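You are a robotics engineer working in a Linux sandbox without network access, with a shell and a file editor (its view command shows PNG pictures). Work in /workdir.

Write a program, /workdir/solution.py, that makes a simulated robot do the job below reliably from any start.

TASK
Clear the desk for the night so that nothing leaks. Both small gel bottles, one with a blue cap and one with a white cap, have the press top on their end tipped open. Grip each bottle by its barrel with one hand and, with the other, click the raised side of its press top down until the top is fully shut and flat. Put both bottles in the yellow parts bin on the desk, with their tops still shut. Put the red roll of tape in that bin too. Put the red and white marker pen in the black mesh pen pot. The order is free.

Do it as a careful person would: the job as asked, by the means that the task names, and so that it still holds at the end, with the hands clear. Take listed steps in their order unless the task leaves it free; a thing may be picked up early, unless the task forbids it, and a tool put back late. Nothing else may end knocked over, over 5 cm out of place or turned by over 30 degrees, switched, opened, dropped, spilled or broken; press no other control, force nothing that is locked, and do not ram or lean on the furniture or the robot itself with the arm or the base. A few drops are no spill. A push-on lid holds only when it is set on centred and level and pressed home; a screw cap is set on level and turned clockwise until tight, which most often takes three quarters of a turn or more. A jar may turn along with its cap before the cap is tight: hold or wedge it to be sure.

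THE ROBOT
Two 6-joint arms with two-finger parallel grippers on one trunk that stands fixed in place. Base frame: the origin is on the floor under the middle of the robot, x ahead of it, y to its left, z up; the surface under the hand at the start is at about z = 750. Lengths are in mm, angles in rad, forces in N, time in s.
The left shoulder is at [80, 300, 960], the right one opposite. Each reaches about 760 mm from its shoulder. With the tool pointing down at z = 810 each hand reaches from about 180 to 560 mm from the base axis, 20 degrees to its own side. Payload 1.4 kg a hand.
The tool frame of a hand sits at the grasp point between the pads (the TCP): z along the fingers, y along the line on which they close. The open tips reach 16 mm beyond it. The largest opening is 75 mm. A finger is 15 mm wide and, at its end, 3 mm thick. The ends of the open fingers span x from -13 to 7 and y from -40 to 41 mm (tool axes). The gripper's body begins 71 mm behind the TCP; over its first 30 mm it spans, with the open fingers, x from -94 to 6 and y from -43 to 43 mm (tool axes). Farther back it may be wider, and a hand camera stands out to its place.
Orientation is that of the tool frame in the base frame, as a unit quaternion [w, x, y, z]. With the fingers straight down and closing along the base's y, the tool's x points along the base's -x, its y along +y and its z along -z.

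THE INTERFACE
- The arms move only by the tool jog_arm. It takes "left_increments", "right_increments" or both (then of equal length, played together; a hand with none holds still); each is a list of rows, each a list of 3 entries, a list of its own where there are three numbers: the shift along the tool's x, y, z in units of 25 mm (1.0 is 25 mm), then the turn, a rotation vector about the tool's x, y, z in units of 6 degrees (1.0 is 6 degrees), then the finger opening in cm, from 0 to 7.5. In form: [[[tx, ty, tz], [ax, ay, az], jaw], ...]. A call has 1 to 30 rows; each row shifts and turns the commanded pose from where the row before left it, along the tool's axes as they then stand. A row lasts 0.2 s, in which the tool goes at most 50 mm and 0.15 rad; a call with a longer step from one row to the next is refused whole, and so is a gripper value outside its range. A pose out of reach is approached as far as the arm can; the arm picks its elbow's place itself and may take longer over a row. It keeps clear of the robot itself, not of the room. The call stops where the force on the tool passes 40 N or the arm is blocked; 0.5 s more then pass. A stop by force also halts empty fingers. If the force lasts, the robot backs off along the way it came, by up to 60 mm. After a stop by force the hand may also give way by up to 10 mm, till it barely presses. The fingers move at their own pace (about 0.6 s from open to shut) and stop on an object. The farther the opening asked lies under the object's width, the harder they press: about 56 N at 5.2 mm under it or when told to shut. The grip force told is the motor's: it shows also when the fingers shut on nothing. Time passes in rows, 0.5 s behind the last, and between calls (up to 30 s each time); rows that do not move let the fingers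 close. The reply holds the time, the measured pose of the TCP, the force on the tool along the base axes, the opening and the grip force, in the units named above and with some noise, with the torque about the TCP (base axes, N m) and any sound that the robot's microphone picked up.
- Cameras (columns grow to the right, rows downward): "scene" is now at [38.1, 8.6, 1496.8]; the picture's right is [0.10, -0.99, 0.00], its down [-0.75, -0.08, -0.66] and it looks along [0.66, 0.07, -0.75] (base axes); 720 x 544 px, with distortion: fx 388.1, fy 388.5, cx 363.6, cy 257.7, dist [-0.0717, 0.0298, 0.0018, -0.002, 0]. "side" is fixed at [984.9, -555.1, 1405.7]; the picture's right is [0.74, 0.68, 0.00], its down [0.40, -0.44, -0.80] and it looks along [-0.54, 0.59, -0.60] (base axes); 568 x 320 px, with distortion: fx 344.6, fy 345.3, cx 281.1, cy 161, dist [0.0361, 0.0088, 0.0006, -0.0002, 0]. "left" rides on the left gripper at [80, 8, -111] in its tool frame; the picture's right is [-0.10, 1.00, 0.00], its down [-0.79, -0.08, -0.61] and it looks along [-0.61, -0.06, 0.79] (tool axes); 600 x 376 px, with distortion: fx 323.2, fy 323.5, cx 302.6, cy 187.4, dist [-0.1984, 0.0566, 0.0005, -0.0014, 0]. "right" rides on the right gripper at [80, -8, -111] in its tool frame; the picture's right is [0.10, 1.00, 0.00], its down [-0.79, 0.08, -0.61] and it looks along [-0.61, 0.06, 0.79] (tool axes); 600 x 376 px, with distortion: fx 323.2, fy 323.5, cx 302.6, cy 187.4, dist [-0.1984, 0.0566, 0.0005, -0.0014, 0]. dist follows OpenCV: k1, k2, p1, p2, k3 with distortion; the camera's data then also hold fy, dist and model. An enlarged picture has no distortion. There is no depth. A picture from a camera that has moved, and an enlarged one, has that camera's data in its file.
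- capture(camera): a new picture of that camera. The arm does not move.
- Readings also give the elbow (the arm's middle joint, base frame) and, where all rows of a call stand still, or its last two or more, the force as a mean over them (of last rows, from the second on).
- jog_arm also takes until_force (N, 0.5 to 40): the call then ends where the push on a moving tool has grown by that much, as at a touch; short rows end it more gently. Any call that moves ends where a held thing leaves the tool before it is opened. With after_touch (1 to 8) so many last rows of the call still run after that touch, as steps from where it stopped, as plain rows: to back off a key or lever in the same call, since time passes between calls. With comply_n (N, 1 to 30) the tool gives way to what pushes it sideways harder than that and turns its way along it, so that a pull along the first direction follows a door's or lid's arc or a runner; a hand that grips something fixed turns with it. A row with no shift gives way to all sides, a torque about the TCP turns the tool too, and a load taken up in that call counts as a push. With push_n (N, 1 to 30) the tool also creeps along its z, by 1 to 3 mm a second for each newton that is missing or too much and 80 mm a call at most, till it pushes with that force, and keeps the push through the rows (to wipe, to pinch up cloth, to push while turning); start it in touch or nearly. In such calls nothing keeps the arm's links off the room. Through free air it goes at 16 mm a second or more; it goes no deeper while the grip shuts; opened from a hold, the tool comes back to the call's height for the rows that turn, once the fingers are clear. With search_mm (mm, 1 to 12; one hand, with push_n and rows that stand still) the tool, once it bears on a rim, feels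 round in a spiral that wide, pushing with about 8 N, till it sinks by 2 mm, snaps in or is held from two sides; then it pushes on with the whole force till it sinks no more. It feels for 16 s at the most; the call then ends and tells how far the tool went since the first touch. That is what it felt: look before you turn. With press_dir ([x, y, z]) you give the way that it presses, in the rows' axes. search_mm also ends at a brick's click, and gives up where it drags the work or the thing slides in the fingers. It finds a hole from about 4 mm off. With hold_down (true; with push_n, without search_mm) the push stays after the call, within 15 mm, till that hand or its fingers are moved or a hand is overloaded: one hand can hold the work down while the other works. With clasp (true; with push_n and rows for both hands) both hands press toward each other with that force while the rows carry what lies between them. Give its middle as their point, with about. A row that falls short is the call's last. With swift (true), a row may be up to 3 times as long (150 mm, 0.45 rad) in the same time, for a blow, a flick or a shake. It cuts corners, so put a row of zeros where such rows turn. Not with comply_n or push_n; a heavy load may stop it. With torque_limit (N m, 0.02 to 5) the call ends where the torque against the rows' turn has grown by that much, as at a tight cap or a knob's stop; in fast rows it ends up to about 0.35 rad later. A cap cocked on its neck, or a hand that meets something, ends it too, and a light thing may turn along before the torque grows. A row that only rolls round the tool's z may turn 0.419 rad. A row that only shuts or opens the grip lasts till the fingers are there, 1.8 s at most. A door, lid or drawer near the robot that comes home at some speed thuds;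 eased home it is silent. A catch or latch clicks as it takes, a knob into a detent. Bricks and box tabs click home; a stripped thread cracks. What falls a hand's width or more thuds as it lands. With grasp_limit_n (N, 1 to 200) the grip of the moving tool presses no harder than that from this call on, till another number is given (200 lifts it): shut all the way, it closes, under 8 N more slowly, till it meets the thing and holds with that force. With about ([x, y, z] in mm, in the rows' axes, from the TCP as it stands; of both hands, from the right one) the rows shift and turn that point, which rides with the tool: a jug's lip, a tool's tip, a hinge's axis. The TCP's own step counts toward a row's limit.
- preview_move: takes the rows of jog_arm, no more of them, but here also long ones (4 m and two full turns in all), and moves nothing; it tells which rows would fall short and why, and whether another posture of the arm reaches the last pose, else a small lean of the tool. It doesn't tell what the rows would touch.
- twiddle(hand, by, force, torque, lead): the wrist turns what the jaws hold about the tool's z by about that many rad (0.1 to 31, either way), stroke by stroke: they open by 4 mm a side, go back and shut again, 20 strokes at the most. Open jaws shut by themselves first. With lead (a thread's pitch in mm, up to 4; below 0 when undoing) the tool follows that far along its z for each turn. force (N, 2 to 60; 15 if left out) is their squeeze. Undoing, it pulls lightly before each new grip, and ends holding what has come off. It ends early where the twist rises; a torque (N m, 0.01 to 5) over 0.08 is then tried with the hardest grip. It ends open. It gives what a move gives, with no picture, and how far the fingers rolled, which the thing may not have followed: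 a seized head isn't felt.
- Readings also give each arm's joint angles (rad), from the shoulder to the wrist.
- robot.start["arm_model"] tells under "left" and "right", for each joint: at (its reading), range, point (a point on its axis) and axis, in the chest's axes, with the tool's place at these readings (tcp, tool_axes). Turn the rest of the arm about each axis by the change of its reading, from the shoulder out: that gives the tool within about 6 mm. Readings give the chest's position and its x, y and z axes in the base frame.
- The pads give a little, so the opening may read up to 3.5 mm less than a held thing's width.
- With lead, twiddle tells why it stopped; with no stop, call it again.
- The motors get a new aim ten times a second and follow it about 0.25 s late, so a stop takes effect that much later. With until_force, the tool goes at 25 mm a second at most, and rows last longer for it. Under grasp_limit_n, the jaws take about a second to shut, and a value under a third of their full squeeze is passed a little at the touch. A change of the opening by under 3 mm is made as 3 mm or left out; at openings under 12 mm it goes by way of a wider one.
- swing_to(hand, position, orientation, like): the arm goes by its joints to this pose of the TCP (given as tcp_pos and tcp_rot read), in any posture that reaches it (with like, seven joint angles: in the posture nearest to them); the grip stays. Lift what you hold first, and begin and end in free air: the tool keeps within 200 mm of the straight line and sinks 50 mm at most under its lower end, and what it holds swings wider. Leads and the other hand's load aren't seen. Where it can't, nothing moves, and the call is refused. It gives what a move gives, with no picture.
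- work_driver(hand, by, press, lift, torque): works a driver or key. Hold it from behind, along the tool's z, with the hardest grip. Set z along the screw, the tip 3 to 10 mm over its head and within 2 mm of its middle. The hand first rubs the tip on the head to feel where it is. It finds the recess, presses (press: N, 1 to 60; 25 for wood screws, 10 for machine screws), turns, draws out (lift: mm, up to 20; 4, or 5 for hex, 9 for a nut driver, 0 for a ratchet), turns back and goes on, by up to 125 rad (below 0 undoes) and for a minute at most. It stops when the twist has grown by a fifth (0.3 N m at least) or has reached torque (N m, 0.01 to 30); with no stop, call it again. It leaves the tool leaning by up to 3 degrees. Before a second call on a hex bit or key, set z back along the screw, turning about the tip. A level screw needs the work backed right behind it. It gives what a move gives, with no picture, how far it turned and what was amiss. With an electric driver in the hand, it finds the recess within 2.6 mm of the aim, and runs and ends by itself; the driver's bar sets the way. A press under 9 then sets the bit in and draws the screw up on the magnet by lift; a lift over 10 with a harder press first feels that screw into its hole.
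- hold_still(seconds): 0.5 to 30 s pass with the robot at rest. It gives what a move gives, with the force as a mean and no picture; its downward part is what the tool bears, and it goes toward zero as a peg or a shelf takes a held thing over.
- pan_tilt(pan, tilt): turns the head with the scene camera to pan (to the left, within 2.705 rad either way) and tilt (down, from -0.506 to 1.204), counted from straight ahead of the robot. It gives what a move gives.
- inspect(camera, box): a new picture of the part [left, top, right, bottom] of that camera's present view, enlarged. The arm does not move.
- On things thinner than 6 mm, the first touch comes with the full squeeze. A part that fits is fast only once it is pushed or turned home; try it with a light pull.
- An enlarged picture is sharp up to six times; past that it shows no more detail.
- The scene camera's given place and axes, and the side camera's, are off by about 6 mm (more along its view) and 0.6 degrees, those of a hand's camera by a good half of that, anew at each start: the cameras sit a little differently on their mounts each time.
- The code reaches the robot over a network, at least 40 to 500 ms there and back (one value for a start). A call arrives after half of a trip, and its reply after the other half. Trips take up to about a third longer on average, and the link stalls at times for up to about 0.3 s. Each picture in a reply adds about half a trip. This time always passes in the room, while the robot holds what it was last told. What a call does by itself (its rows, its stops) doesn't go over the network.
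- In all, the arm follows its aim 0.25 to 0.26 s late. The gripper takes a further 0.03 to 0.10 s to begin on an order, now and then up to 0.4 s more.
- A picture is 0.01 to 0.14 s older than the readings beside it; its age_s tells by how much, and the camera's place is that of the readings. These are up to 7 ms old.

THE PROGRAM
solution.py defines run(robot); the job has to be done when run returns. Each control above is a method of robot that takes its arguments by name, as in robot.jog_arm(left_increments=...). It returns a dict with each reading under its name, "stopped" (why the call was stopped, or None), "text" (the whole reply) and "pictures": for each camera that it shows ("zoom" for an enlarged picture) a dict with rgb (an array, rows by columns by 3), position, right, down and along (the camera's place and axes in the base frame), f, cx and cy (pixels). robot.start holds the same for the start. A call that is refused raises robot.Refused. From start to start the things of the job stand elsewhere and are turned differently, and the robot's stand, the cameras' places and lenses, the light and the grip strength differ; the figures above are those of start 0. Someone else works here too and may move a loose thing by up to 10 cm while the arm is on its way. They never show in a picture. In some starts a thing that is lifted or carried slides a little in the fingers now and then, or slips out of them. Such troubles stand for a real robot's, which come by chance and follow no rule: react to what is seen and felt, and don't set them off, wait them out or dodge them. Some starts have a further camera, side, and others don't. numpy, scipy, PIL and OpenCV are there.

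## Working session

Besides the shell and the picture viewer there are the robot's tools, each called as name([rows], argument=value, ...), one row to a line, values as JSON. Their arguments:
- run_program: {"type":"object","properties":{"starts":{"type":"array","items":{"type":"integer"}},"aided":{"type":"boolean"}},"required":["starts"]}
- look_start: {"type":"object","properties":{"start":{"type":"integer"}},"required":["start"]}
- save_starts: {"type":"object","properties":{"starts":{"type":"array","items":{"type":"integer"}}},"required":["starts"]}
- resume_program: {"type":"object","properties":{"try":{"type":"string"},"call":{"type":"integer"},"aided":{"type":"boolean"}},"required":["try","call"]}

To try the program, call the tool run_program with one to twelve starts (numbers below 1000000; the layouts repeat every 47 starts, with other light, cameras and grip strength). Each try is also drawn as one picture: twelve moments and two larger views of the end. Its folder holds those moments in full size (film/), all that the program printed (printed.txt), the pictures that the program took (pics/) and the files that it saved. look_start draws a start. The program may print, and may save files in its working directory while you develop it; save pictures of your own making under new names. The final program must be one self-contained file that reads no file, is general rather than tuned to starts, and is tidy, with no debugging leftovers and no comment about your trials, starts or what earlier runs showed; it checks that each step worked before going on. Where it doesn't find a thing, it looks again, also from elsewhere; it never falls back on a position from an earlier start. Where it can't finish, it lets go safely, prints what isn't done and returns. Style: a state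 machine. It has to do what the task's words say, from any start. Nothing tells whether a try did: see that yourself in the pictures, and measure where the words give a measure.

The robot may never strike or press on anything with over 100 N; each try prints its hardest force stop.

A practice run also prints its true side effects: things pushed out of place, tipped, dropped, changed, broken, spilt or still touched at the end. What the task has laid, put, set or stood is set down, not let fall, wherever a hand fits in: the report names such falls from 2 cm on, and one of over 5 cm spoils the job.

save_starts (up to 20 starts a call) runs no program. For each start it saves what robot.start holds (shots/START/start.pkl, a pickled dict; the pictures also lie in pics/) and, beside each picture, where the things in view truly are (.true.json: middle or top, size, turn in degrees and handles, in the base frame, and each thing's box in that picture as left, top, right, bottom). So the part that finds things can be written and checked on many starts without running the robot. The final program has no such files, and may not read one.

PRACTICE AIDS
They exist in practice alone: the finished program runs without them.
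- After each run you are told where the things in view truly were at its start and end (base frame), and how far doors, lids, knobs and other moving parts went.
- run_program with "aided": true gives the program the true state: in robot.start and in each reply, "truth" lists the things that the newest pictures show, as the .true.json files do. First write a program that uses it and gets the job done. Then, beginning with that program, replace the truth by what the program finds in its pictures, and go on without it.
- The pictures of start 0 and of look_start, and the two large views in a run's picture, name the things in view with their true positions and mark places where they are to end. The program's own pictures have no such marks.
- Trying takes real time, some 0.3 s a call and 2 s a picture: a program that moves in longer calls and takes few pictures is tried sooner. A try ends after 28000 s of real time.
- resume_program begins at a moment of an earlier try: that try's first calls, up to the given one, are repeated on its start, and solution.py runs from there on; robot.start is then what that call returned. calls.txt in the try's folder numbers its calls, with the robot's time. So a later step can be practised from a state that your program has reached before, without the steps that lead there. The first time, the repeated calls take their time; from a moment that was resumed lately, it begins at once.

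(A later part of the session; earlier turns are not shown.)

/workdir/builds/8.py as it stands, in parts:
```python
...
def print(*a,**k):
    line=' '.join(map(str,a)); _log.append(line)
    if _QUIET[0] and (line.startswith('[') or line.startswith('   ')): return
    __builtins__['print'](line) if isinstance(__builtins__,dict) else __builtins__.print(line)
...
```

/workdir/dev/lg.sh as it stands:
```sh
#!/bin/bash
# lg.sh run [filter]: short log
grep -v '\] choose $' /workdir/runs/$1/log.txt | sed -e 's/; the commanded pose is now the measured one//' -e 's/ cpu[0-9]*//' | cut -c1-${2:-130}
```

```bash
cd /workdir && cat dev/dry4.txt && dev/lg.sh 029_start17 150 | grep -v 'review\|read_labels' | tail -75
```

```text
17 maL>116 biL~81(133) biR~111(165) taL>128 blR.149 blR!76 blR>28 whL.52 whR.102 whR!72 whL>47 biR~37(132) biL~50(1)  120s
[85-89 t158] confirm bl:-0,0/-10(1.14) wh:-1,0/-9(0.60) ta:2,3 ma:0,1/-1 po:0,1 bi:4,-1/-180 w34.8
[90-90 t158] choose Move right cap blue bottle cost 85 at [613.9 -89.9] -> OnDesk [518.8  34.2 794.5]
[90-93 t172] approach bl:1,1/-10(1.44) wh:-1,1/-9(0.65) ta:2,4 ma:1,1/-1 po:0,1 bi:4,0/-179 w48.0
[93-102 t183] grip wh:-1,1/-9(0.65) ta:2,4 ma:1,1/-1 po:0,1 bi:4,0/-179 w22.5
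[102-105 t188] transport wh:-1,1/-9(0.65) ta:2,3 ma:1,1/-1 po:0,1 bi:4,0/-180 w22.5
[105-114 t197] set_down bl:-4,2/-11(1.44) wh:-1,1/-9(0.65) ta:2,3 ma:1,1/-1 po:0,1 bi:4,0/-180 w37.4
[114-115 t197] confirm bl:1,0/-11(1.39) wh:-1,1/-9(0.65) ta:2,4 ma:1,1/-1 po:0,1 bi:4,0/-179 w37.4
[118-118 t203] choose Station right barrel blue bottle cost 53 at [523.1  32.3]
[118-122 t214] approach bl:1,-0/-11(1.62) wh:-1,0/-9(0.89) ta:2,3 ma:1,1/-1 po:-0,0 bi:4,-0/-179 w49.5
[122-130 t226] grip bl:0,-0/-10(1.62) wh:-1,0/-9(0.89) ta:2,3 ma:1,1/-1 po:-0,0 bi:4,-0/-179 w25.4
      [149] heard: click
[130-150 t246] press bl:0,-1/-10 wh:-1,0/-9(0.89) ta:2,3 ma:1,1/-1 po:-0,0 bi:4,-0/-180 w25.4
[150-159 t258] let_go bl:0,-1/-10 wh:-1,0/-9(0.89) ta:2,3 ma:1,1/-1 po:-0,0 bi:4,-0/-180 w50.3
[162-162 t264] choose Move left cap blue bottle cost 37 at [523.9  33.4] -> InBin [625.3 123.3 798.5]
[162-165 t272] approach bl:1,0/-10 wh:-1,0/-9(0.94) ta:2,3 ma:0,1/-1 po:-0,0 bi:3,-0/-180 w47.7
[165-175 t283] grip wh:-1,0/-9(0.94) ta:2,3 ma:0,1/-1 po:-0,0 bi:3,-0/-180 w22.8
      [176] heard: thud
      [176] stopped: stopped in row 7 (left hand): the held thing left the tool
[175-177 t287] transport wh:-1,0/-9(0.94) ta:2,3 ma:0,5/-10 po:-0,0 bi:3,-0/-180 w0.0
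trouble: the left arm was stopped: stopped in row 7 (left hand): the held thing left the tool
[177-179 t292] recover bl:? wh:-1,0/-9(0.94) ta:2,3 ma:0,5/-10 po:-0,0 bi:3,-0/-180
[182-216 t426] search bl:? wh:-1,-0/-9(1.87) ta:2,-3 ma:-0,1/-1 po:-0,-0 bi:3,-1/-180
[217-251 t572] search bl:? wh:-1,0/-9(2.26) ta:2,-2 ma:-1,1/-1 po:-0,-0 bi:3,-1/-180
[252-286 t712] search bl:? wh:-1,0/-9(2.64) ta:2,-2 ma:-1,1/-1 po:-0,-0 bi:3,-1/-180
[287-287 t712] choose Move left cap white bottle cost 118 at [552.4 174. ] -> OnDesk [484.5  86.  794.5]
[287-290 t724] approach bl:? wh:-1,-0/-9(2.84) ta:2,-2 ma:-1,1/-1 po:-0,-0 bi:2,-1/-180 w47.7
[290-300 t735] grip bl:? ta:2,-2 ma:-1,1/-1 po:-0,-0 bi:2,-1/-180 w22.5
[300-303 t738] transport bl:? ta:2,-2 ma:-1,1/-1 po:-0,0 bi:2,-1/-180 w22.5
[303-311 t746] set_down bl:? wh:-3,-1/-9(2.84) ta:2,-2 ma:-1,1/-1 po:-0,0 bi:2,-1/-180 w37.4
[311-312 t746] confirm bl:? wh:-0,-0/-9(2.94) ta:2,-2 ma:-1,1/-1 po:-0,0 bi:3,-1/-180 w37.4
[315-315 t752] choose Station left barrel white bottle cost 70 at [487.9  86. ]
[315-318 t762] approach bl:? wh:-0,-0/-9(3.05) ta:2,-2 ma:-1,1/-1 po:-0,0 bi:3,-1/-180 w49.5
[318-324 t770] grip bl:? wh:1,-0/-9(3.05) ta:2,-2 ma:-1,1/-1 po:-0,0 bi:3,-1/-180 w25.0
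      [340] refused swing_to: it found no way there; nothing moved
      [356] refused swing_to: it found no way there; nothing moved
      [373] refused swing_to: it found no way there; nothing moved
[324-374 t816] press bl:? wh:-1,1/-9(0.00) ta:2,-2 ma:-1,1/-1 po:-0,-0 bi:2,-1/-180 w25.0
trouble: the top of the white bottle did not click
[374-398 t848] recover bl:? wh:-1,2/-9(0.00) ta:2,-2 ma:-1,1/-1 po:-0,-0 bi:2,-1/-180
[407-407 t865] choose Station right barrel white bottle cost 104 at [487.2  84.5]
[407-410 t876] approach bl:? wh:0,0/-2(0.63) ta:2,-2 ma:-1,1/-1 po:-0,-0 bi:3,-1/-180 w50.1
[410-417 t885] grip bl:? wh:-1,-1/-1(0.63) ta:2,-2 ma:-1,1/-1 po:-0,-0 bi:3,-1/-180 w24.4
      [429] heard: click
[417-430 t900] press bl:? wh:1,-0/-1 ta:2,-2 ma:-1,1/-1 po:-0,-0 bi:3,-1/-180 w24.4
[430-439 t911] let_go bl:? wh:0,-0/-1 ta:2,-2 ma:-1,1/-1 po:-0,-0 bi:3,-1/-180 w50.4
[442-442 t916] choose Move left cap white bottle cost 38 at [489.   85.2] -> InBin [628.  121.3 798.5]
[442-445 t924] approach bl:? wh:1,2/-1 ta:2,-2 ma:-1,1/-1 po:-1,-0 bi:2,-1/-180 w48.0
[445-453 t933] grip bl:? ta:2,-2 ma:-1,1/-1 po:-1,-0 bi:2,-1/-180 w22.5
[453-457 t937] transport bl:? ta:2,-2 ma:-1,1/-1 po:-1,-0 bi:2,-1/-180 w22.5
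[457-473 t954] set_down bl:? wh:-0,4 ta:7,1 ma:-1,1/-1 po:-1,-0 bi:7,2/178 w38.5
[473-477 t958] confirm bl:? wh:3,1 ta:6,1 ma:-1,1/-1 po:-1,-0 bi:7,2/178 w38.5
[478-478 t958] choose Slide left rim bin cost 46 at [704.4 149.9] -> [782.5 157.9]
[478-482 t970] approach bl:? wh:3,1 ta:6,1 ma:-1,1/-1 po:-1,-0 bi:7,2/178 w44.5
[482-488 t978] grip bl:? wh:3,1 ta:6,2 ma:-1,1/-1 po:-1,-0 bi:7,2/179 w2.9
[488-497 t991] slide bl:? wh:7,5 ta:6,6 ma:-2,7/-15 po:-1,-0 bi:7,9/-180 w29.8
[502-502 t996] choose Move right shaft marker cost 88 at [717.9 -32.2] -> OnDesk [514.3  74.  759. ]
[502-505 t1008] approach bl:? wh:3,1 ta:-1,-0 ma:-1,1/-1 po:-1,-0 bi:1,2/179 w42.4
[505-512 t1015] grip bl:? wh:3,1 ta:-1,-0 ma:-1,1/-1 po:-1,-0 bi:1,2/179 w42.4
trouble: the right arm was stopped: something is in its way
[512-528 t1034] recover bl:? wh:3,1 ta:-1,-0 ma:-1,1/-1 po:-1,-0 bi:1,2/179
[530-530 t1034] choose Move right shaft marker cost 86 at [718.1 -32. ] -> OnDesk [511.8  79.8 759. ]
[530-534 t1045] approach bl:? wh:3,1 ta:-1,-0 ma:-1,0/-1 po:-1,-0 bi:1,2/179 w42.4
[534-540 t1052] grip bl:? wh:3,1 ta:-1,-0 ma:-1,0/-1 po:-1,-0 bi:1,2/179 w42.4
trouble: the right arm was stopped: something is in its way
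[540-552 t1068] recover bl:? wh:3,1 ta:-1,-0 ma:-1,0/-1 po:-1,-0 bi:1,2/179
[554-554 t1068] choose Move right shaft marker cost 84 at [717.9 -32.2] -> OnDesk [510.2  79.8 759. ]
[554-557 t1080] approach bl:? wh:3,1 ta:-2,-0 ma:-1,0/-1 po:-1,-0 bi:1,2/179 w42.4
[557-563 t1086] grip bl:? wh:3,1 ta:-2,-0 ma:-1,0/-1 po:-1,-0 bi:1,2/179 w42.4
trouble: the right arm was stopped: something is in its way
[563-579 t1104] recover bl:? wh:3,1 ta:-2,-0 ma:-1,0/-1 po:-1,-0 bi:1,2/179
[581-592 t1205] calibrate bl:2,3,lying/-0 wh:3,2 ta:-1,0 ma:4,3/1 po:-1,1 bi:1,3/180
not done: put the blue bottle away
not done: put the marker away
[593-593 t1205] finish bl:2,2,lying/1 wh:2,2 ta:-1,0 ma:2,2/0 po:-0,0 bi:0,2/180
calls 593 pictures 103 clock 1205.2
```

```bash
cd /workdir && tail -8 runs/029_start17/log.txt | cut -c1-150; grep -c '\] choose' runs/029_start17/log.txt; dev/lg.sh 029_start6 120 | grep -v 'review\|read_labels\|confirm\|approach' | cut -c1-110 | tail -62
```

```text
[592-593 t1205 cpu1] review bl:2,2,lying/1 wh:2,2 ta:-1,0 ma:2,2/0 po:-0,0 bi:0,2/180
[593-593 t1205 cpu15] choose 
[593-593 t1205 cpu18] choose 
[593-593 t1205 cpu15] choose 
not done: put the blue bottle away
not done: put the marker away
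[593-593 t1205 cpu0] finish bl:2,2,lying/1 wh:2,2 ta:-1,0 ma:2,2/0 po:-0,0 bi:0,2/180
calls 593 pictures 103 clock 1205.2
22
      [253] refused swing_to: it found no way there; nothing moved
      [266] refused swing_to: it found no way there; nothing moved
[222-267 t378] press bl:-2,1/12(0.00) wh:-1,1 ta:-0,-1 ma:-1,0/-1 po:-1,1 bi:-3,0/-1 w25.5
trouble: the top of the blue bottle did not click
      [269] heard: click
[267-291 t408] recover bl:-2,1/12(0.00) wh:-1,1 ta:-0,-1 ma:-1,0/-1 po:-1,1 bi:-3,0/-1
[300-300 t422] choose Station left barrel blue bottle cost 168 at [493.5 167.4]
[303-310 t443] grip bl:-0,0/-6(0.25) wh:-2,1 ta:-2,1 ma:-1,0/-1 po:-2,1 bi:-4,-0/-1 w25.1
      [325] refused swing_to: it found no way there; nothing moved
      [338] refused swing_to: it found no way there; nothing moved
      [351] refused swing_to: it found no way there; nothing moved
[310-352 t479] press bl:-2,1/-6(0.00) wh:-2,1 ta:-2,1 ma:-1,0/-1 po:-2,1 bi:-4,-0/-1 w25.1
trouble: the top of the blue bottle did not click
[352-372 t507] recover bl:-2,2/-6(0.00) wh:-2,1 ta:-2,1 ma:-1,0/-1 po:-2,1 bi:-4,-0/-1
[390-390 t542] choose Move left cap blue bottle cost 100 at [492.3 165.5] -> OnDesk [481.6 218.4 794.5]
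[393-401 t566] grip wh:-3,0 ta:-2,-0 ma:-1,-0/-1 po:-2,1 bi:-5,-1/-1 w22.5
[401-404 t568] transport wh:-3,0 ta:-2,-0 ma:-1,-0/-1 po:-2,1 bi:-5,-1/-1 w22.5
[404-413 t577] set_down bl:-4,2/-6(0.72) wh:-3,0 ta:-2,-0 ma:-1,-0/-1 po:-2,1 bi:-5,-1/-1 w37.5
[417-417 t582] choose Station left barrel blue bottle cost 70 at [480.8 217.5]
[420-426 t603] grip bl:-2,1/-5(0.84) wh:-3,0 ta:-2,-0 ma:-2,-0/-1 po:-2,0 bi:-5,-1/-1 w24.8
      [442] refused swing_to: it found no way there; nothing moved
      [455] refused swing_to: it found no way there; nothing moved
      [468] refused swing_to: it found no way there; nothing moved
[426-469 t641] press bl:-2,2/-5(0.00) wh:-3,0 ta:-2,-0 ma:-2,-0/-1 po:-2,0 bi:-5,-1/-1 w24.8
trouble: the top of the blue bottle did not click
[469-493 t671] recover bl:-2,2/-5(0.00) wh:-3,0 ta:-2,-0 ma:-2,-0/-1 po:-2,0 bi:-5,-1/-1
[495-506 t702] calibrate bl:-0,-0/-3(0.45) wh:0,-1 ta:1,-1 ma:-0,0/-0 po:1,-3 bi:-2,-2/-0
[507-507 t702] choose Move left cap blue bottle cost 154 at [481.1 214.9] -> OnDesk [458.9 206.  794.5]
[510-521 t728] grip wh:-1,-0 ta:0,-1 ma:-0,0/-0 po:-0,-1 bi:-3,-2/-1 w22.3
[521-524 t731] transport wh:-1,-0 ta:0,-1 ma:-0,0/-0 po:-0,-1 bi:-3,-2/-1 w22.3
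[524-532 t738] set_down bl:-1,0/-3(0.58) wh:-1,-0 ta:0,-1 ma:-0,0/-0 po:-0,-1 bi:-3,-2/-1 w38.4
[536-536 t744] choose Station left barrel blue bottle cost 130 at [458.8 206.7]
[539-545 t762] grip bl:-3,-0/-2(0.68) wh:-1,-0 ta:1,-1 ma:-0,-0/-1 po:-1,-0 bi:-3,-2/-1 w24.4
      [560] refused swing_to: it found no way there; nothing moved
      [573] refused swing_to: it found no way there; nothing moved
      [584] refused swing_to: it found no way there; nothing moved
[545-585 t797] press bl:-2,1/-2(0.00) wh:-1,-0 ta:1,-1 ma:-0,-0/-1 po:-1,-0 bi:-3,-2/-1 w24.4
trouble: the top of the blue bottle did not click
[585-609 t829] recover bl:-2,1/-1(0.00) wh:-1,-0 ta:1,-1 ma:-0,-0/-1 po:-1,-0 bi:-3,-2/-1
[611-611 t829] choose Move left cap blue bottle cost 44 at [460.6 205. ] -> InBin [752.1 135.7 798.5]
[614-625 t851] grip wh:-1,-1 ta:0,-1 ma:-1,-0/-1 po:-1,-1 bi:-4,-2/-1 w22.3
      [626] stopped: stopped in row 9 (left hand): the held thing left the tool
[625-627 t855] transport wh:-1,-1 ta:0,-1 ma:-1,-0/-1 po:-1,-1 bi:-4,-2/-1 w0.0
trouble: the left arm was stopped: stopped in row 9 (left hand): the held thing left the tool
[627-629 t859] recover bl:? wh:-1,-1 ta:0,-1 ma:-1,-0/-1 po:-1,-1 bi:-4,-2/-1
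[630-632 t859] search bl:-2,-1/92(0.00) wh:-1,-1 ta:0,-1 ma:-1,-1/-1 po:-1,-0 bi:-4,-2/-1
[633-633 t859] choose Move left cap blue bottle cost 46 at [616.5 107. ] -> InBin [760.8 136.4 798.5]
[636-646 t890] grip wh:-1,-1 ta:-0,-1 ma:-1,-1/-1 po:-1,-0 bi:-4,-2/-1 w22.5
[646-650 t894] transport wh:-2,-1 ta:-0,-1 ma:-1,-1/-1 po:-1,-0 bi:-4,-2/-1 w22.5
[650-650 t894] choose Move left cap blue bottle cost 27 at [616.9 107.1] -> InBin [755.4 135.  798.5]
[650-654 t900] transport wh:-2,-1 ta:-0,-1 ma:-1,-1/-1 po:-1,-1 bi:-4,-2/-1 w22.3
[654-670 t915] set_down bl:-1,-3(0.06) wh:-2,-1 ta:-0,-1 ma:-1,-1/-1 po:-1,-1 bi:-4,-2/-1 w38.4
[675-675 t921] choose Move left shaft marker cost 34 at [578.1  46.2] -> InPot [600.6 347.9 823.5]
[678-687 t947] grip bl:-5,-2(0.14) wh:-2,-1 ta:-1,-1 po:-1,-0 bi:-4,-2/-1 w15.8
[687-692 t956] transport bl:-5,-2(0.14) wh:-2,-1 ta:-1,-2 po:-1,-0 bi:-4,-2/-1 w15.8
[692-705 t970] set_down bl:-5,-2(0.14) wh:-2,-1 ta:-1,-2 ma:0,-3 po:-1,-0 bi:-4,-2/-1 w35.7
[709-709 t977] choose Slide left rim bin cost 198 at [707.1 186.3] -> [807.9 269.5]
[713-722 t998] grip bl:-11,-10(0.30) wh:3,-4 ta:-2,-7 ma:-2,-2 po:-1,-0 bi:-4,-8/-6 w2.9
[722-730 t1008] slide bl:-0,8(0.30) wh:2,5 ta:2,7 ma:-2,-2 po:-1,-0 bi:1,5/0 w29.8
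not done: shut the blue bottle
[733-733 t1014] finish bl:-7,-2(0.30) wh:-3,-2 ta:2,7 ma:-2,-1 po:-1,-0 bi:-5,-2/-1
calls 733 pictures 100 clock 1013.5
```

```bash
cd /workdir && ls runs/029_start6 runs/029_start6/film | head -30; cat dev/p2.py; cat dev/p1.py
```

```text
runs/029_start6:
calls.txt
film
film.png
log.txt
pics
printed.txt
rec.pkl
solution.py

runs/029_start6/film:
00_0s.png
01_42s.png
02_86s.png
03_130s.png
04_186s.png
05_243s.png
06_339s.png
07_418s.png
08_594s.png
09_812s.png
10_904s.png
11_1014s.png
import sys,pickle,numpy as np
sys.path.insert(0,'dev')
from lib import *
np.set_printoptions(precision=1,suppress=True,linewidth=220)
def load(d):
    f=open(d+'/rec.pkl','rb'); out=[]
    while 1:
        try: out.append(pickle.load(f))
        except EOFError: return out
R=load(sys.argv[1]); a,b=int(sys.argv[2]),int(sys.argv[3]); col=sys.argv[4]
tr={}
for i in range(0,b):
    n,kw,rep=R[i]
    if isinstance(rep,str):
        if i>=a: print(i,n,rep[:60], kw.get('position'))
        continue
    t=rep.get('truth') or {}
    if not isinstance(t,dict): t={x['name']:x for x in t}
    tr.update(t)
    if i<a: continue
    side=kw.get('hand') or ('left' if 'left_increments' in kw else 'right')
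    top=[v for k,v in tr.items() if col in k and 'press' in k][0]
    bt=tr['hand gel bottle' if col=='blue' else 'nearly empty gel bottle']
    if side+'_tcp_pos' not in rep: print(i,n,top.get('now'),bt['centre'],bt['yaw']); continue
    print(i,n[:5],side,np.array(rep.get(side+'_tcp_pos')),'aim-read',np.array(kw['position'])-rep[side+'_tcp_pos'] if 'position' in kw else '', np.array(rep.get(side+'_force')),top.get('now'),bt['centre'],bt['yaw'],rep.get('stopped') or '','HEARD' if 'heard' in rep.get('text','') else '')
import sys,pickle,numpy as np
np.set_printoptions(precision=1,suppress=True,linewidth=220)
def load(d):
    f=open(d+'/rec.pkl','rb'); out=[]
    while 1:
        try: out.append(pickle.load(f))
        except EOFError: return out
R=load(sys.argv[1]); a,b=int(sys.argv[2]),int(sys.argv[3])
for i in range(a,b):
    n,kw,rep=R[i]
    if isinstance(rep,str): print(i,n,rep); continue
    t=rep.get('truth') or {}
    if not isinstance(t,dict): t={x['name']:x for x in t}
    s=''
    for k in sys.argv[4:]:
        for name in t:
            if k in name: s+=' '+str({a:b for a,b in t[name].items() if a!='name'})
    side=kw.get('hand') or ('left' if 'left_increments' in kw else 'right')
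    print(i,n,side,rep.get('clock'),rep.get(side+'_tcp_pos'),rep.get(side+'_force'),rep.get(side+'_grip_width'),rep.get('stopped'),'HEARD' if 'heard' in rep.get('text','') else '',s)
```

```bash
cd /workdir && dev/lg.sh 029_start6 120 | grep -B8 -m1 '\[253\]' | cut -c1-120; python3 dev/p2.py runs/029_start6 228 271 blue | cut -c1-150
```

```text
[193-196 t302] transport wh:-0,1 ta:-0,-1 ma:-1,-0/-1 po:-1,1 bi:-3,-0/-1 w22.3
[196-207 t313] set_down bl:-4,-2/16(1.43) wh:-0,1 ta:-0,-1 ma:-1,-0/-1 po:-1,1 bi:-3,-0/-1 w38.2
[207-208 t313] confirm bl:-2,0/16(1.45) wh:-1,1 ta:-0,-1 ma:-1,0/-1 po:-2,1 bi:-3,0/-1 w38.2
[208-211 t320] review bl:-1,1/16(1.51) wh:-1,1 ta:-1,-1 ma:-1,0/-1 po:-2,1 bi:-3,0/-1 w38.2
[211-211 t320] choose Station left barrel blue bottle cost 52 at [491.9 168.7]
[211-214 t329] approach bl:-1,0/16(1.55) wh:-1,1 ta:-0,-1 ma:-1,0/-1 po:-1,1 bi:-3,0/-1 w50.4
[214-222 t339] grip bl:-4,0/12(1.55) wh:-1,1 ta:-0,-1 ma:-1,0/-1 po:-1,1 bi:-3,0/-1 w25.5
      [238] refused swing_to: it found no way there; nothing moved
      [253] refused swing_to: it found no way there; nothing moved
228 swing right [507.9 162.4 866.9] aim-read [ 2.5  0.9 16.7] [-3.1 -1.3 -1.4] 20.0 [496.0, 168.0, 795.0] -93.0  
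229 swing right [507.3 164.8 874.4] aim-read [ 1.9  1.3 13.3] [ 0.6  0.4 -2.4] 20.0 [496.0, 168.0, 795.0] -93.0  
230 swing right [509.4 163.3 871.2] aim-read [ -0.3  -2.  -10. ] [-3.7 -1.6  1.3] 20.0 [496.0, 168.0, 795.0] -93.0  
231 swing right [506.6 164.6 867.1] aim-read [-1.4 -0.2 -5.8] [ 1.6  0.7 -0.2] 20.0 [496.0, 168.0, 795.0] -93.0  
232 swing right [507.4 163.2 862.7] aim-read [-0.1 -1.  -6.1] [-13.   -7.5   1.6] 20.0 [496.0, 168.0, 795.0] -93.0  
233 swing right [507.1 164.  860.1] aim-read [-0.6  0.  -8.5] [-6.4 -3.3  2.1] 19.5 [496.0, 168.0, 795.0] -93.0  
234 swing right [508.2 163.6 859.5] aim-read [ -0.7  -1.7 -12.2] [-8.1 -5.1  2.7] 19.6 [496.0, 168.0, 794.0] -93.0  
235 swing right [508.6 165.5 859.8] aim-read [ -1.7  -3.3 -16.5] [ 6.8  4.7 -0.1] 19.6 [496.0, 168.0, 794.0] -93.0  
236 swing right [509.7 164.  859.2] aim-read [ -3.1  -4.8 -20.6] [3.4 2.3 2.8] 19.6 [496.0, 168.0, 794.0] -93.0  
237 swing right [509.1 164.6 858.6] aim-read [ -4.1  -5.7 -24.8] [-0.9 -0.3  3.6] 19.3 [496.0, 168.0, 794.0] -93.0  
238 swing_to it found no way there; nothing moved [503.743078492087, 157.10519944390776, 827.9107811211511]
239 swing right [509.3 165.6 859.7] aim-read [-0.2 -0.8 -1.3] [-1.8 -1.3  0.5] 19.5 [496.0, 168.0, 795.0] -93.0  
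240 swing right [508.  163.2 880.6] aim-read [ 2.4  1.4 16.7] [-3.8 -2.3 -1.8] 19.6 [496.0, 168.0, 795.0] -93.0  
241 inspect 19.6 [496.0, 168.0, 795.0] -93.0
242 swing right [513.6 165.7 878.1] aim-read [ -2.   -2.5 -13.4] [-5.4 -4.2  2.2] 19.6 [496.0, 168.0, 795.0] -93.0  
243 swing right [511.2 163.7 872.2] aim-read [ 2.2  0.7 13.2] [ 3.   1.4 -3. ] 19.7 [496.0, 168.0, 795.0] -93.0  
244 swing right [511.1 165.9 872.1] aim-read [-1.2 -0.8 -9.9] [-6.6 -4.2  1.6] 19.7 [496.0, 168.0, 795.0] -93.0  
245 swing right [511.7 164.3 868. ] aim-read [-0.7 -2.4 -9.8] [-3.2 -0.9  1.3] 19.7 [496.0, 168.0, 795.0] -93.0  
246 swing right [510.4 165.1 863.3] aim-read [ 0.6 -1.7 -7.1] [-0.1 -0.9  0.9] 19.8 [496.0, 168.0, 795.0] -93.0  
247 swing right [511.7 164.9 862.7] aim-read [ 0.5 -1.8 -4.3] [-10.4  -5.9   1.7] 19.8 [496.0, 168.0, 795.0] -93.0  
248 swing right [511.5 164.2 859.4] aim-read [-0.4 -1.7 -9. ] [-4.5 -2.1  1.9] 19.7 [496.0, 168.0, 795.0] -93.0  
249 swing right [512.3 164.9 859.1] aim-read [ -0.8  -2.2 -11.6] [-6.7 -3.7  1.6] 19.7 [496.0, 168.0, 795.0] -93.0  
250 swing right [512.3 165.3 859.1] aim-read [ -1.4  -3.5 -15.3] [6.  3.2 1.5] 19.7 [496.0, 167.0, 794.0] -93.0  
251 swing right [512.4 164.7 858.4] aim-read [ -3.2  -4.7 -20.3] [-10.9  -6.    2.8] 19.4 [496.0, 167.0, 794.0] -93.0  
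252 swing right [511.1 166.  858.1] aim-read [ -4.1  -5.8 -25.2] [-7.4 -4.2  4.1] 19.3 [496.0, 167.0, 794.0] -93.0  
253 swing_to it found no way there; nothing moved [507.72248062292294, 156.23574201620116, 826.47517256845]
254 swing right [511.  166.3 859.5] aim-read [-0.1  0.  -1.1] [2.7 0.8 0. ] 19.6 [496.0, 167.0, 794.0] -93.0  
255 swing right [508.8 163.5 882.9] aim-read [ 0.4  0.6 11.1] [ 5.7  3.7 -1.8] 19.6 [496.0, 167.0, 795.0] -93.0  
256 inspect 19.6 [496.0, 167.0, 795.0] -93.0
257 swing right [507.1 163.6 876.5] aim-read [-0.8  1.9  6.9] [10.5  6.1 -0.7] 19.7 [496.0, 167.0, 795.0] -93.0  
258 swing right [505.5 163.6 871.6] aim-read [-2.1  0.  -8.9] [3.  1.1 2.4] 19.7 [496.0, 167.0, 794.0] -93.0  
259 swing right [504.4 162.3 867.9] aim-read [-1.8  0.3 -7.8] [0.9 0.3 1.6] 19.7 [496.0, 167.0, 794.0] -93.0  
260 swing right [503.7 162.4 865.3] aim-read [-0.4  0.8 -7.6] [-3.9 -1.8  1.7] 19.8 [496.0, 167.0, 794.0] -93.0  
261 swing right [504.4 162.  860.6] aim-read [ 0.4  0.8 -5.2] [-7.7 -4.2  1.8] 19.6 [496.0, 167.0, 794.0] -93.0  
262 swing right [505.1 163.5 860. ] aim-read [ -0.7   0.5 -10.2] [-6.3 -5.6  2. ] 19.6 [496.0, 167.0, 794.0] -93.0  
263 swing right [505.7 164.4 860. ] aim-read [ -0.5  -2.1 -13.7] [1.1 1.  0. ] 19.6 [496.0, 167.0, 794.0] -93.0  
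264 swing right [506.7 163.  859.5] aim-read [ -3.   -2.9 -17.9] [-2.5 -1.1  1.9] 19.6 [496.0, 167.0, 794.0] -93.0  
265 swing right [505.8 163.6 859.2] aim-read [ -4.8  -2.9 -22.9] [-11.1  -7.    2.9] 19.6 [496.0, 167.0, 794.0] -93.0  
266 swing_to it found no way there; nothing moved [500.3656110346733, 158.61890660324306, 830.5634655551247]
267 swing right [506.4 162.9 860.7] aim-read [-0.9  0.9 -1.4] [ 0.5  0.3 -0.4] 19.6 [496.0, 167.0, 794.0] -93.0  
268 swing right [506.2 163.3 860.6] aim-read [ 0.3 -0.1  0.5] [-3.6 -2.1  0.1] 19.7 [496.0, 167.0, 794.0] -93.0  
269 jog_a right [507.6 164.7 865.8] aim-read  [-3.4 -1.2  0.7] 0.0 [496.0, 167.0, 795.0] -93.0  HEARD
270 swing right [509.6 159.9 873.9] aim-read [ 2.1 -1.2 15.4] [ 0.5  1.7 -2.9] 0.0 [496.0, 167.0, 795.0] -93.0  
```

```bash
cd /workdir && grep -n -B3 -A3 'left the tool' runs/029_start13/log.txt | grep -v review | cut -c1-140; python3 dev/p1.py runs/029_start6 622 628 'hand gel' | cut -c1-260;  python3 dev/p1.py runs/029_start17 172 178 'hand gel' | cut -c1-260; grep -l 'left the tool' runs/*/printed.txt | tr '\n' ' '
```

```text
52-[250-250 t375 cpu2] choose Move left cap blue bottle cost 25 at [421.5 254.9] -> InBin [656.6 210.7 798.5]
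53-[250-253 t382 cpu1] approach bl:-3,-0/9 wh:0,-3 ta:-0,-1 ma:-3,-3/-1 po:-2,-2 bi:-0,-3/-0 w47.3
54-[253-261 t392 cpu0] grip wh:0,-3 ta:-0,-1 ma:-3,-3/-1 po:-2,-2 bi:-0,-3/-0 w22.4
55:      [262] stopped: stopped in row 5 (left hand): the held thing left the tool; the commanded pose is now the measured one
56-[261-263 t394 cpu0] transport wh:0,-3 ta:-0,-1 ma:-3,-3/-1 po:-2,-2 bi:-0,-3/-0 w0.0
57:trouble: the left arm was stopped: stopped in row 5 (left hand): the held thing left the tool; the commanded pose is now the measured one
58-[263-271 t403 cpu0] recover bl:? wh:0,-3 ta:-0,-1 ma:-3,-3/-1 po:-2,-2 bi:-0,-3/-0
60-[272-272 t403 cpu0] choose 
--
63-[275-275 t403 cpu2] choose Move left cap blue bottle cost 24 at [429.2 254.3] -> InBin [656.5 212.9 798.5]
64-[275-278 t426 cpu1] approach bl:-3,-0/-4 wh:-0,-4 ta:-0,-1 ma:-3,-3/-1 po:-2,-2 bi:-0,-3/-0 w48.0
65:      [287] stopped: stopped (left hand): the held thing left the tool; the commanded pose is now the measured one
66-[278-288 t439 cpu0] grip wh:-0,-4 ta:-0,-1 ma:-3,-3/-1 po:-2,-2 bi:-0,-3/-0 w0.0
67:trouble: the left arm was stopped: stopped (left hand): the held thing left the tool; the commanded pose is now the measured one
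68-[288-296 t448 cpu0] recover bl:? wh:-0,-4 ta:-0,-1 ma:-3,-3/-1 po:-2,-2 bi:-0,-3/-0
70-[297-297 t448 cpu0] choose 
622 swing_to left 846.6 [457.5, 203.0, 854.9] [-0.2, -0.3, -3.2] 48.4 None   {'centre': [461.0, 205.0, 794.0], 'size': [38.0, 25.0, 89.0], 'yaw': -77.0, 'tilt': 0, 'foot_top_z': [750.0, 839.0]}
623 jog_arm left 849.0 [458.7, 202.8, 856.7] [-0.6, 0.1, -0.6] 22.3 None   {'centre': [461.0, 205.0, 795.0], 'size': [38.0, 25.0, 89.0], 'yaw': -77.0, 'tilt': 0, 'foot_top_z': [750.0, 839.0]}
624 swing_to left 849.9 [456.7, 202.9, 867.5] [-0.7, 0.9, -2.4] 22.3 None   {'centre': [458.0, 206.0, 805.0], 'size': [38.0, 25.0, 89.0], 'yaw': -76.0, 'tilt': 1, 'foot_top_z': [760.0, 850.0]}
625 swing_to left 850.7 [457.4, 202.0, 882.6] [3.6, -1.1, -6.2] 22.3 None   {'centre': [459.0, 204.0, 820.0], 'size': [38.0, 25.0, 89.0], 'yaw': -77.0, 'tilt': 0, 'foot_top_z': [776.0, 865.0]}
626 jog_arm left 854.0 [626.0, 114.0, 1058.2] [-0.5, 0.6, -0.4] 0.0 stopped in row 9 (left hand): the held thing left the tool; the commanded pose is now the measured one   {'centre': [619.0, 109.0, 795.0], 'size': [38.0, 25.0, 89.0], 'yaw': -92.0, 'tilt': 1, 
627 swing_to left 854.8 [625.8, 113.5, 1058.1] [1.9, -0.8, 0.8] 0.0 None   {'centre': [618.0, 108.0, 794.0], 'size': [38.0, 25.0, 89.0], 'yaw': -92.0, 'tilt': 0, 'foot_top_z': [750.0, 839.0]}
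172 swing_to left 278.8 [529.5, 35.4, 842.0] [2.6, -0.5, -1.6] 47.7 None   {'centre': [523.0, 33.0, 794.0], 'size': [38.0, 25.0, 89.0], 'yaw': 112.0, 'tilt': 0, 'foot_top_z': [750.0, 839.0]}
173 jog_arm left 281.6 [529.6, 35.2, 842.1] [1.5, -0.8, 0.3] 22.8 None   {'centre': [524.0, 34.0, 795.0], 'size': [38.0, 25.0, 89.0], 'yaw': 112.0, 'tilt': 2, 'foot_top_z': [750.0, 840.0]}
174 swing_to left 282.5 [525.8, 37.2, 847.4] [0.0, 0.0, -3.5] 22.8 None   {'centre': [519.0, 36.0, 800.0], 'size': [38.0, 25.0, 89.0], 'yaw': 112.0, 'tilt': 3, 'foot_top_z': [755.0, 845.0]}
175 swing_to left 283.4 [526.9, 37.2, 864.1] [2.5, -1.4, -4.3] 22.8 None   {'centre': [520.0, 35.0, 816.0], 'size': [38.0, 25.0, 89.0], 'yaw': 112.0, 'tilt': 3, 'foot_top_z': [771.0, 862.0]}
176 jog_arm left 286.2 [623.6, 43.1, 1006.3] [0.0, 0.4, 0.7] 0.0 stopped in row 7 (left hand): the held thing left the tool; the commanded pose is now the measured one HEARD  {'centre': [657.0, 27.0, 762.0], 'size': [38.0, 25.0, 89.0], 'yaw': 95.0, 'tilt': 90,
177 swing_to left 287.0 [623.4, 42.7, 1006.4] [-0.8, 0.6, -0.3] 0.0 None   {'centre': [657.0, 27.0, 762.0], 'size': [38.0, 25.0, 89.0], 'yaw': 95.0, 'tilt': 90, 'foot_top_z': [749.0, 775.0]}
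runs/013_start3/printed.txt runs/017_start5/printed.txt runs/022_start6/printed.txt runs/029_start13/printed.txt runs/029_start17/printed.txt runs/029_start6/printed.txt 
```

View /workdir/runs/029_start17/film.png

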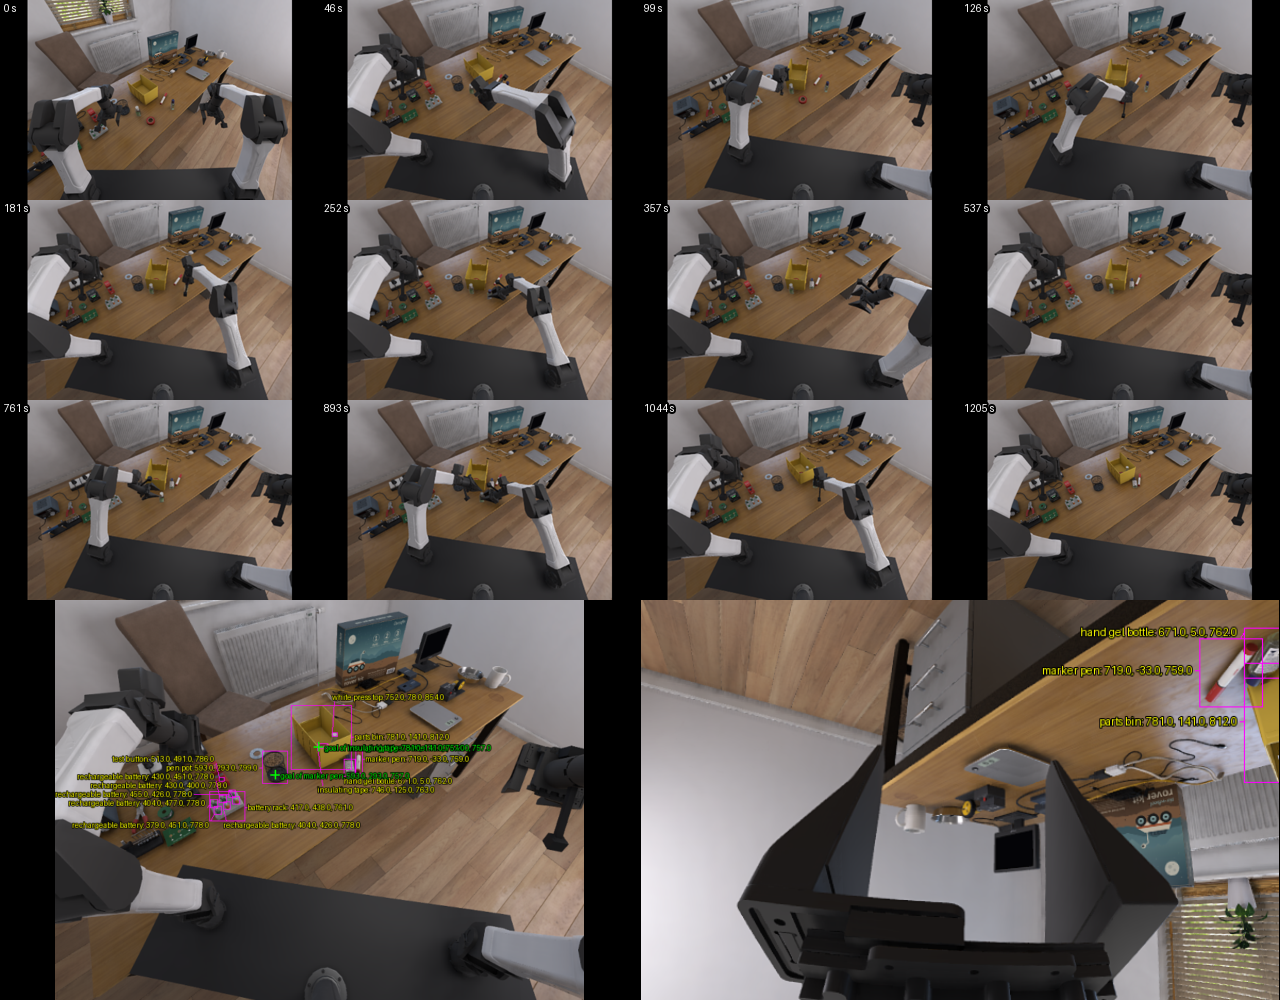

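```bash
cd /workdir && for r in 017_start5 022_start6; do echo == $r; grep -h -B4 -A3 'left the tool' runs/$r/log.txt runs/$r/printed.txt 2>/dev/null | grep -v 'review' | cut -c1-170 | head -24; done; ls runs/029_start6/pics | head -3; head -c 600 runs/029_start6/calls.txt
```

```text
== 017_start5
[181-181 t333 cpu3] choose Move left blue bottle cost 45 at [455.3  23.8] -> InBin [611.4 186.3 798.5]
[181-183 t342 cpu0] approach bl:-1,4/10 wh:-3,6 ta:-5,6 ma:-3,5/1 po:-5,3 bi:-5,5/1 w47.7
[183-188 t349 cpu0] grip wh:-3,6 ta:-5,6 ma:-3,5/1 po:-5,3 bi:-5,5/1 w22.4
      [190] stopped: stopped in row 6 (left hand): the held thing left the tool; the commanded pose is now the measured one
[188-191 t354 cpu0] transport wh:-3,6 ta:-6,6 ma:-3,5/1 po:-5,3 bi:-5,5/1 w0.0
trouble: the left arm was stopped: stopped in row 6 (left hand): the held thing left the tool; the commanded pose is now the measured one
[191-193 t358 cpu0] recover bl:? wh:-3,6 ta:-6,6 ma:-3,5/1 po:-5,3 bi:-5,5/1 w0.0
[194-194 t358 cpu0] choose 
== 022_start6
[41-49 t112 cpu0] slide bl:-3,-1/47(0.40) wh:-2,0/-11(0.77) ta:-2,1 ma:-1,0/-1 po:-1,1 bi:-18,-3/6 w30.1
[52-52 t119 cpu2] choose Move left wall tape cost 78 at [470.9 209.9] -> InBin [698.8 239.6 770.8]
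[52-55 t126 cpu0] approach bl:-3,-2/37(0.50) wh:-1,-1/-11(0.87) ta:-2,-0 ma:-1,-1/-1 po:-1,-1 bi:-5,-2/1 w40.2
      [65] stopped: stopped (left hand): the held thing left the tool; the commanded pose is now the measured one
[55-66 t137 cpu0] grip bl:-3,-2/37(0.50) wh:-1,-1/-11(0.87) ma:-1,-1/-1 po:-1,-1 bi:-5,-2/1 w0.0
trouble: the left arm was stopped: stopped (left hand): the held thing left the tool; the commanded pose is now the measured one
[66-78 t149 cpu0] recover bl:-3,-2/37(0.50) wh:-1,-1/-11(0.87) ta:? ma:-1,-1/-1 po:-1,-1 bi:-5,-2/1
[79-79 t149 cpu0] choose 
--
[306-306 t442 cpu6] choose Move right cap blue bottle cost 70 at [702.5 -84.5] -> OnDesk [486.3 164.4 794.5]
[306-309 t454 cpu0] approach bl:-3,-1/7(1.78) wh:-1,-3 ta:-3,-1 ma:-1,-0/-1 po:-2,-1 bi:-4,-2/-0 w47.5
[309-319 t464 cpu0] grip wh:-1,-3 ta:-3,-1 ma:-1,-0/-1 po:-2,-1 bi:-4,-2/-0 w22.5
      [320] stopped: stopped in row 5 (right hand): the held thing left the tool; the commanded pose is now the measured one
[319-321 t467 cpu0] transport wh:-1,-3 ta:-3,-1 ma:-1,-0/-1 po:-2,-1 bi:-4,-2/-0 w0.8
trouble: the right arm was stopped: stopped in row 5 (right hand): the held thing left the tool; the commanded pose is now the measured one
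[321-329 t478 cpu0] recover bl:? wh:-1,-3 ta:-3,-1 ma:-1,-0/-1 po:-2,-1 bi:-4,-2/-0
[330-330 t478 cpu0] choose 
--
trouble: the left arm was stopped: stopped (left hand): the held thing left the tool; the commanded pose is now the measured one
trouble: it found no way there; nothing moved
trouble: the right arm was stopped: stopped in row 5 (right hand): the held thing left the tool; the commanded pose is now the measured one
trouble: it found no way there; nothing moved
trouble: it found no way there; nothing moved
trouble: it found no way there; nothing moved
000_left.json
000_left.png
000_right.json
1 1.4 s pan_tilt
2 1.5 s capture
3 2.7 s swing_to
4 4.5 s jog_arm
5 5.3 s swing_to
6 6.1 s swing_to
7 7.9 s jog_arm
8 8.7 s swing_to
9 8.8 s inspect
10 21.2 s jog_arm
11 22.1 s swing_to
12 22.1 s capture
13 29.9 s jog_arm
14 30.8 s swing_to
15 30.9 s capture
16 36.2 s jog_arm
17 37.1 s swing_to
18 42.0 s jog_arm
19 42.8 s swing_to
20 42.9 s capture
21 50.5 s jog_arm
22 51.3 s swing_to
23 51.4 s capture
24 57.6 s jog_arm
25 58.4 s swing_to
26 58.5 s inspect
27 59.9 s inspect
28 80.2 s jog_arm
29 81.0 s swing_to
30 81.1 s capture
31 81.7 s inspect
32 83.4 s swing_to
33 84.3 s swing_to
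```

```bash
cd /workdir && python3 dev/p1.py runs/029_start13 259 264 'hand gel' | cut -c1-250; python3 dev/p1.py runs/029_start13 284 289 'hand gel' | cut -c1-250; python3 - <<'EOF'
import pickle
def load(d):
    f=open(d+'/rec.pkl','rb'); out=[]
    while 1:
        try: out.append(pickle.load(f))
        except EOFError: return out
R=load('runs/029_start6')
print(R[626][2]['text'][:900])
t=R[626][2]['truth']; print([k for k in (t if isinstance(t,dict) else [x['name'] for x in t])])
EOF
```

```text
259 jog_arm left 390.3 [419.0, 251.6, 846.4] [-1.4, 0.1, 0.2] 22.4 None   {'centre': [422.0, 255.0, 795.0], 'size': [38.0, 25.0, 89.0], 'yaw': 88.0, 'tilt': 2, 'foot_top_z': [750.0, 840.0]}
260 swing_to left 391.1 [417.2, 251.9, 857.8] [-2.6, 1.2, -2.0] 22.4 None   {'centre': [420.0, 256.0, 806.0], 'size': [38.0, 25.0, 89.0], 'yaw': 88.0, 'tilt': 1, 'foot_top_z': [761.0, 851.0]}
261 swing_to left 391.9 [418.4, 252.1, 872.4] [1.1, 0.1, -1.8] 22.4 None   {'centre': [421.0, 256.0, 820.0], 'size': [38.0, 25.0, 89.0], 'yaw': 89.0, 'tilt': 1, 'foot_top_z': [775.0, 865.0]}
262 jog_arm left 393.7 [439.7, 254.0, 879.0] [1.4, 0.1, -0.9] 9.0 stopped in row 5 (left hand): the held thing left the tool; the commanded pose is now the measured one   {'centre': [432.0, 255.0, 794.0], 'size': [38.0, 25.0, 89.0], 'yaw': 84.0, 'til
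263 swing_to left 394.5 [439.7, 253.7, 879.2] [-0.7, 0.4, -0.9] 0.0 None   {'centre': [432.0, 255.0, 794.0], 'size': [38.0, 25.0, 89.0], 'yaw': 84.0, 'tilt': 0, 'foot_top_z': [750.0, 839.0]}
284 swing_to left 432.4 [428.9, 251.0, 848.9] [2.0, -0.3, 2.6] 48.0 None   {'centre': [432.0, 255.0, 794.0], 'size': [38.0, 25.0, 89.0], 'yaw': 84.0, 'tilt': 0, 'foot_top_z': [750.0, 839.0]}
285 jog_arm left 435.7 [427.6, 250.8, 846.6] [1.5, -0.7, 1.0] 22.7 None   {'centre': [430.0, 255.0, 795.0], 'size': [38.0, 25.0, 89.0], 'yaw': 84.0, 'tilt': 2, 'foot_top_z': [750.0, 840.0]}
286 swing_to left 436.5 [425.1, 252.9, 857.7] [0.9, -0.1, -3.5] 22.7 None   {'centre': [427.0, 256.0, 805.0], 'size': [38.0, 25.0, 89.0], 'yaw': 84.0, 'tilt': 1, 'foot_top_z': [760.0, 850.0]}
287 swing_to left 437.9 [427.2, 250.8, 876.0] [-1.1, 0.8, -0.6] 10.8 stopped (left hand): the held thing left the tool; the commanded pose is now the measured one   {'centre': [429.0, 257.0, 794.0], 'size': [38.0, 25.0, 89.0], 'yaw': 88.0, 'tilt': 0,
288 swing_to left 438.7 [427.2, 251.2, 876.0] [-1.2, 0.9, -0.6] 0.0 None   {'centre': [429.0, 257.0, 794.0], 'size': [38.0, 25.0, 89.0], 'yaw': 88.0, 'tilt': 0, 'foot_top_z': [750.0, 839.0]}
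clock: 854.0
left_tcp_pos: [626.0, 114.0, 1058.2]
left_tcp_rot: [0.583, 0.222, 0.769, -0.143]
left_force: [-0.5, 0.6, -0.4]
left_ft_torque: [-0.01, -0.02, 0.0]
left_grip_width: 0.0
left_gripper_force: 0.0
left_joint angles: [0.255, 0.435, 0.0, 1.501, -0.07, 1.314, -0.115]
left_elbow: [187.0, 266.9, 1200.0]
right_tcp_pos: [378.2, -396.7, 1054.8]
right_tcp_rot: [0.282, 0.118, 0.951, -0.052]
right_force: [0.3, 0.3, 0.3]
right_ft_torque: [-0.01, 0.01, -0.01]
right_grip_width: 16.1
right_gripper_force: 0.0
right_joint angles: [-0.284, -0.108, 0.0, 1.691, 0.977, 1.583, -0.04]
right_elbow: [51.9, -298.0, 1222.3]
left joints allow a turn about the tool's z of: [1.92, -2.094]
chest position: [0.0, 0.1, 959.8]
chest axes: [[1.0, 0.0, 0.0], [0.0, 1.0, 0.0], [0.0, 0.0, 1.0]]
head pan, tilt: [0.148, 0.949]
stopped in row 9 (left hand): the held thing left the tool; the commanded pose is now the measu
['hand gel bottle', 'blue press top', 'parts bin', 'nearly empty gel bottle', 'white press top', 'insulating tape', 'marker pen', 'pen pot', 'gel bottle cap', 'white gel bottle cap', 'rechargeable battery', 'rechargeable battery', 'small usb plug', 'large steel washer']
```

```bash
cd /workdir && cat > dev/mkexp.py <<'EOF'
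# mkexp.py run a b force : solution.py that repeats recorded calls a..b-1 with another grip force
import sys,pickle
def load(d):
    f=open(d+'/rec.pkl','rb'); out=[]
    while 1:
        try: out.append(pickle.load(f))
        except EOFError: return out
R=load(sys.argv[1]); a,b,F=int(sys.argv[2]),int(sys.argv[3]),float(sys.argv[4])
calls=[(n,{k:(F if k=='grasp_limit_n' else v) for k,v in kw.items()}) for n,kw,_ in R[a:b]]
open('solution.py','w').write('''CALLS=%r
def run(robot):
    for n,kw in CALLS+[('hold_still',{'seconds':2})]*3:
        r=getattr(robot,n)(**kw); t=r['truth']; t=t if isinstance(t,dict) else {x['name']:x for x in t}
        b=t.get('hand gel bottle',{})
        print(n,r['clock'],r['left_tcp_pos'],r['left_grip_width'],r['left_gripper_force'],r['stopped'],b.get('centre'),b.get('tilt'))
'''%(calls,))
for n,kw,rep in R[a:b]: print(n,rep['left_gripper_force'],len(kw.get('left_increments',[])))
EOF
python3 dev/mkexp.py runs/029_start17 173 177 50
```

```text
jog_arm 16.9 2
swing_to 16.3 0
swing_to 16.5 0
jog_arm 6.3 10
```

resume_program(try="029_start17", call=172, aided=true)

```text
start 17: the program ran to its end; ended at 292 s after 7 calls; force stops 0; side effects: parts bin was pushed out of place; gel bottle/cap was dropped, not set down; picture: runs/030_start17/film.png
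truly, at the start (base frame, mm): hand gel bottle middle [614.0, -90.0, 794.0], turned 10.0 degrees; blue press top middle [615.0, -90.0, 850.0], turned to 20.0 degrees (shut 0.0, open 20.0); parts bin middle [781.0, 158.0, 812.0], turned 133.0 degrees; nearly empty gel bottle middle [553.0, 174.0, 794.0], turned -91.0 degrees; white press top middle [553.0, 174.0, 850.0], turned to 20.0 degrees (shut 0.0, open 20.0); insulating tape middle [496.0, 79.0, 759.0], turned -98.0 degrees; marker pen middle [718.0, -23.0, 759.0], turned -23.0 degrees; pen pot middle [593.0, 293.0, 799.0], turned 149.0 degrees; rechargeable battery middle [430.0, 400.0, 778.0], turned 140.0 degrees; rechargeable battery middle [404.0, 426.0, 778.0], turned 103.0 degrees; rechargeable battery middle [455.0, 426.0, 778.0], turned 29.0 degrees; rechargeable battery middle [379.0, 451.0, 778.0], turned 66.0 degrees; battery rack middle [417.0, 438.0, 761.0], turned -45.0 degrees; rechargeable battery middle [430.0, 451.0, 778.0], turned -8.0 degrees; rechargeable battery middle [404.0, 477.0, 778.0], turned -45.0 degrees; white gel bottle cap middle [553.0, 174.0, 836.0], turned -91.0 degrees
truly, at the end (base frame, mm): hand gel bottle middle [616.0, 24.0, 794.0], turned 123.0 degrees; blue press top middle [616.0, 24.0, 850.0], turned to 0.0 degrees (shut 0.0, open 20.0); parts bin middle [702.0, 151.0, 812.0], turned 91.0 degrees; nearly empty gel bottle middle [553.0, 174.0, 794.0], turned -91.0 degrees; white press top middle [553.0, 174.0, 850.0], turned to 20.0 degrees (shut 0.0, open 20.0); insulating tape middle [664.0, 160.0, 763.0], turned -92.0 degrees; marker pen middle [718.0, -23.0, 759.0], turned -23.0 degrees; pen pot middle [593.0, 293.0, 799.0], turned 149.0 degrees; gel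 bottle cap middle [616.0, 24.0, 836.0], turned 123.0 degrees; white gel bottle cap middle [553.0, 174.0, 836.0], turned -91.0 degrees
truly, parts that move: blue press top turns from 0 (shut) to 20 (open) degrees: 20 at the start, -0 to 20 on the way, 0 at the end; white press top turns from 0 (shut) to 20 (open) degrees: 20 at the start, 20 to 20 on the way, 20 at the end; test button slides from 0 (shut) to 2 (open) mm: -0 at the start, -0 to -0 on the way, -0 at the end
jog_arm 280.4 [529.7, 35.4, 842.0] 22.4 47.0 None [524.0, 34.0, 795.0] 2
swing_to 281.3 [525.1, 37.3, 847.5] 22.4 46.2 None [519.0, 36.0, 800.0] 3
swing_to 282.2 [526.9, 37.0, 864.5] 22.4 45.5 None [521.0, 35.0, 817.0] 3
jog_arm 284.2 [623.3, 42.4, 1005.6] 0.0 0.0 stopped in row 7 (left hand): the held thing left the tool; the commanded pose is now the measured one [617.0, 26.0, 795.0] 2
hold_still 286.9 [623.0, 42.2, 1005.5] 0.0 0.1 None [616.0, 24.0, 794.0] 0
hold_still 289.5 [622.9, 42.2, 1005.5] 0.0 0.0 None [616.0, 24.0, 794.0] 0
hold_still 292.1 [622.9, 42.2, 1005.5] 0.0 0.0 None [616.0, 24.0, 794.0] 0
```

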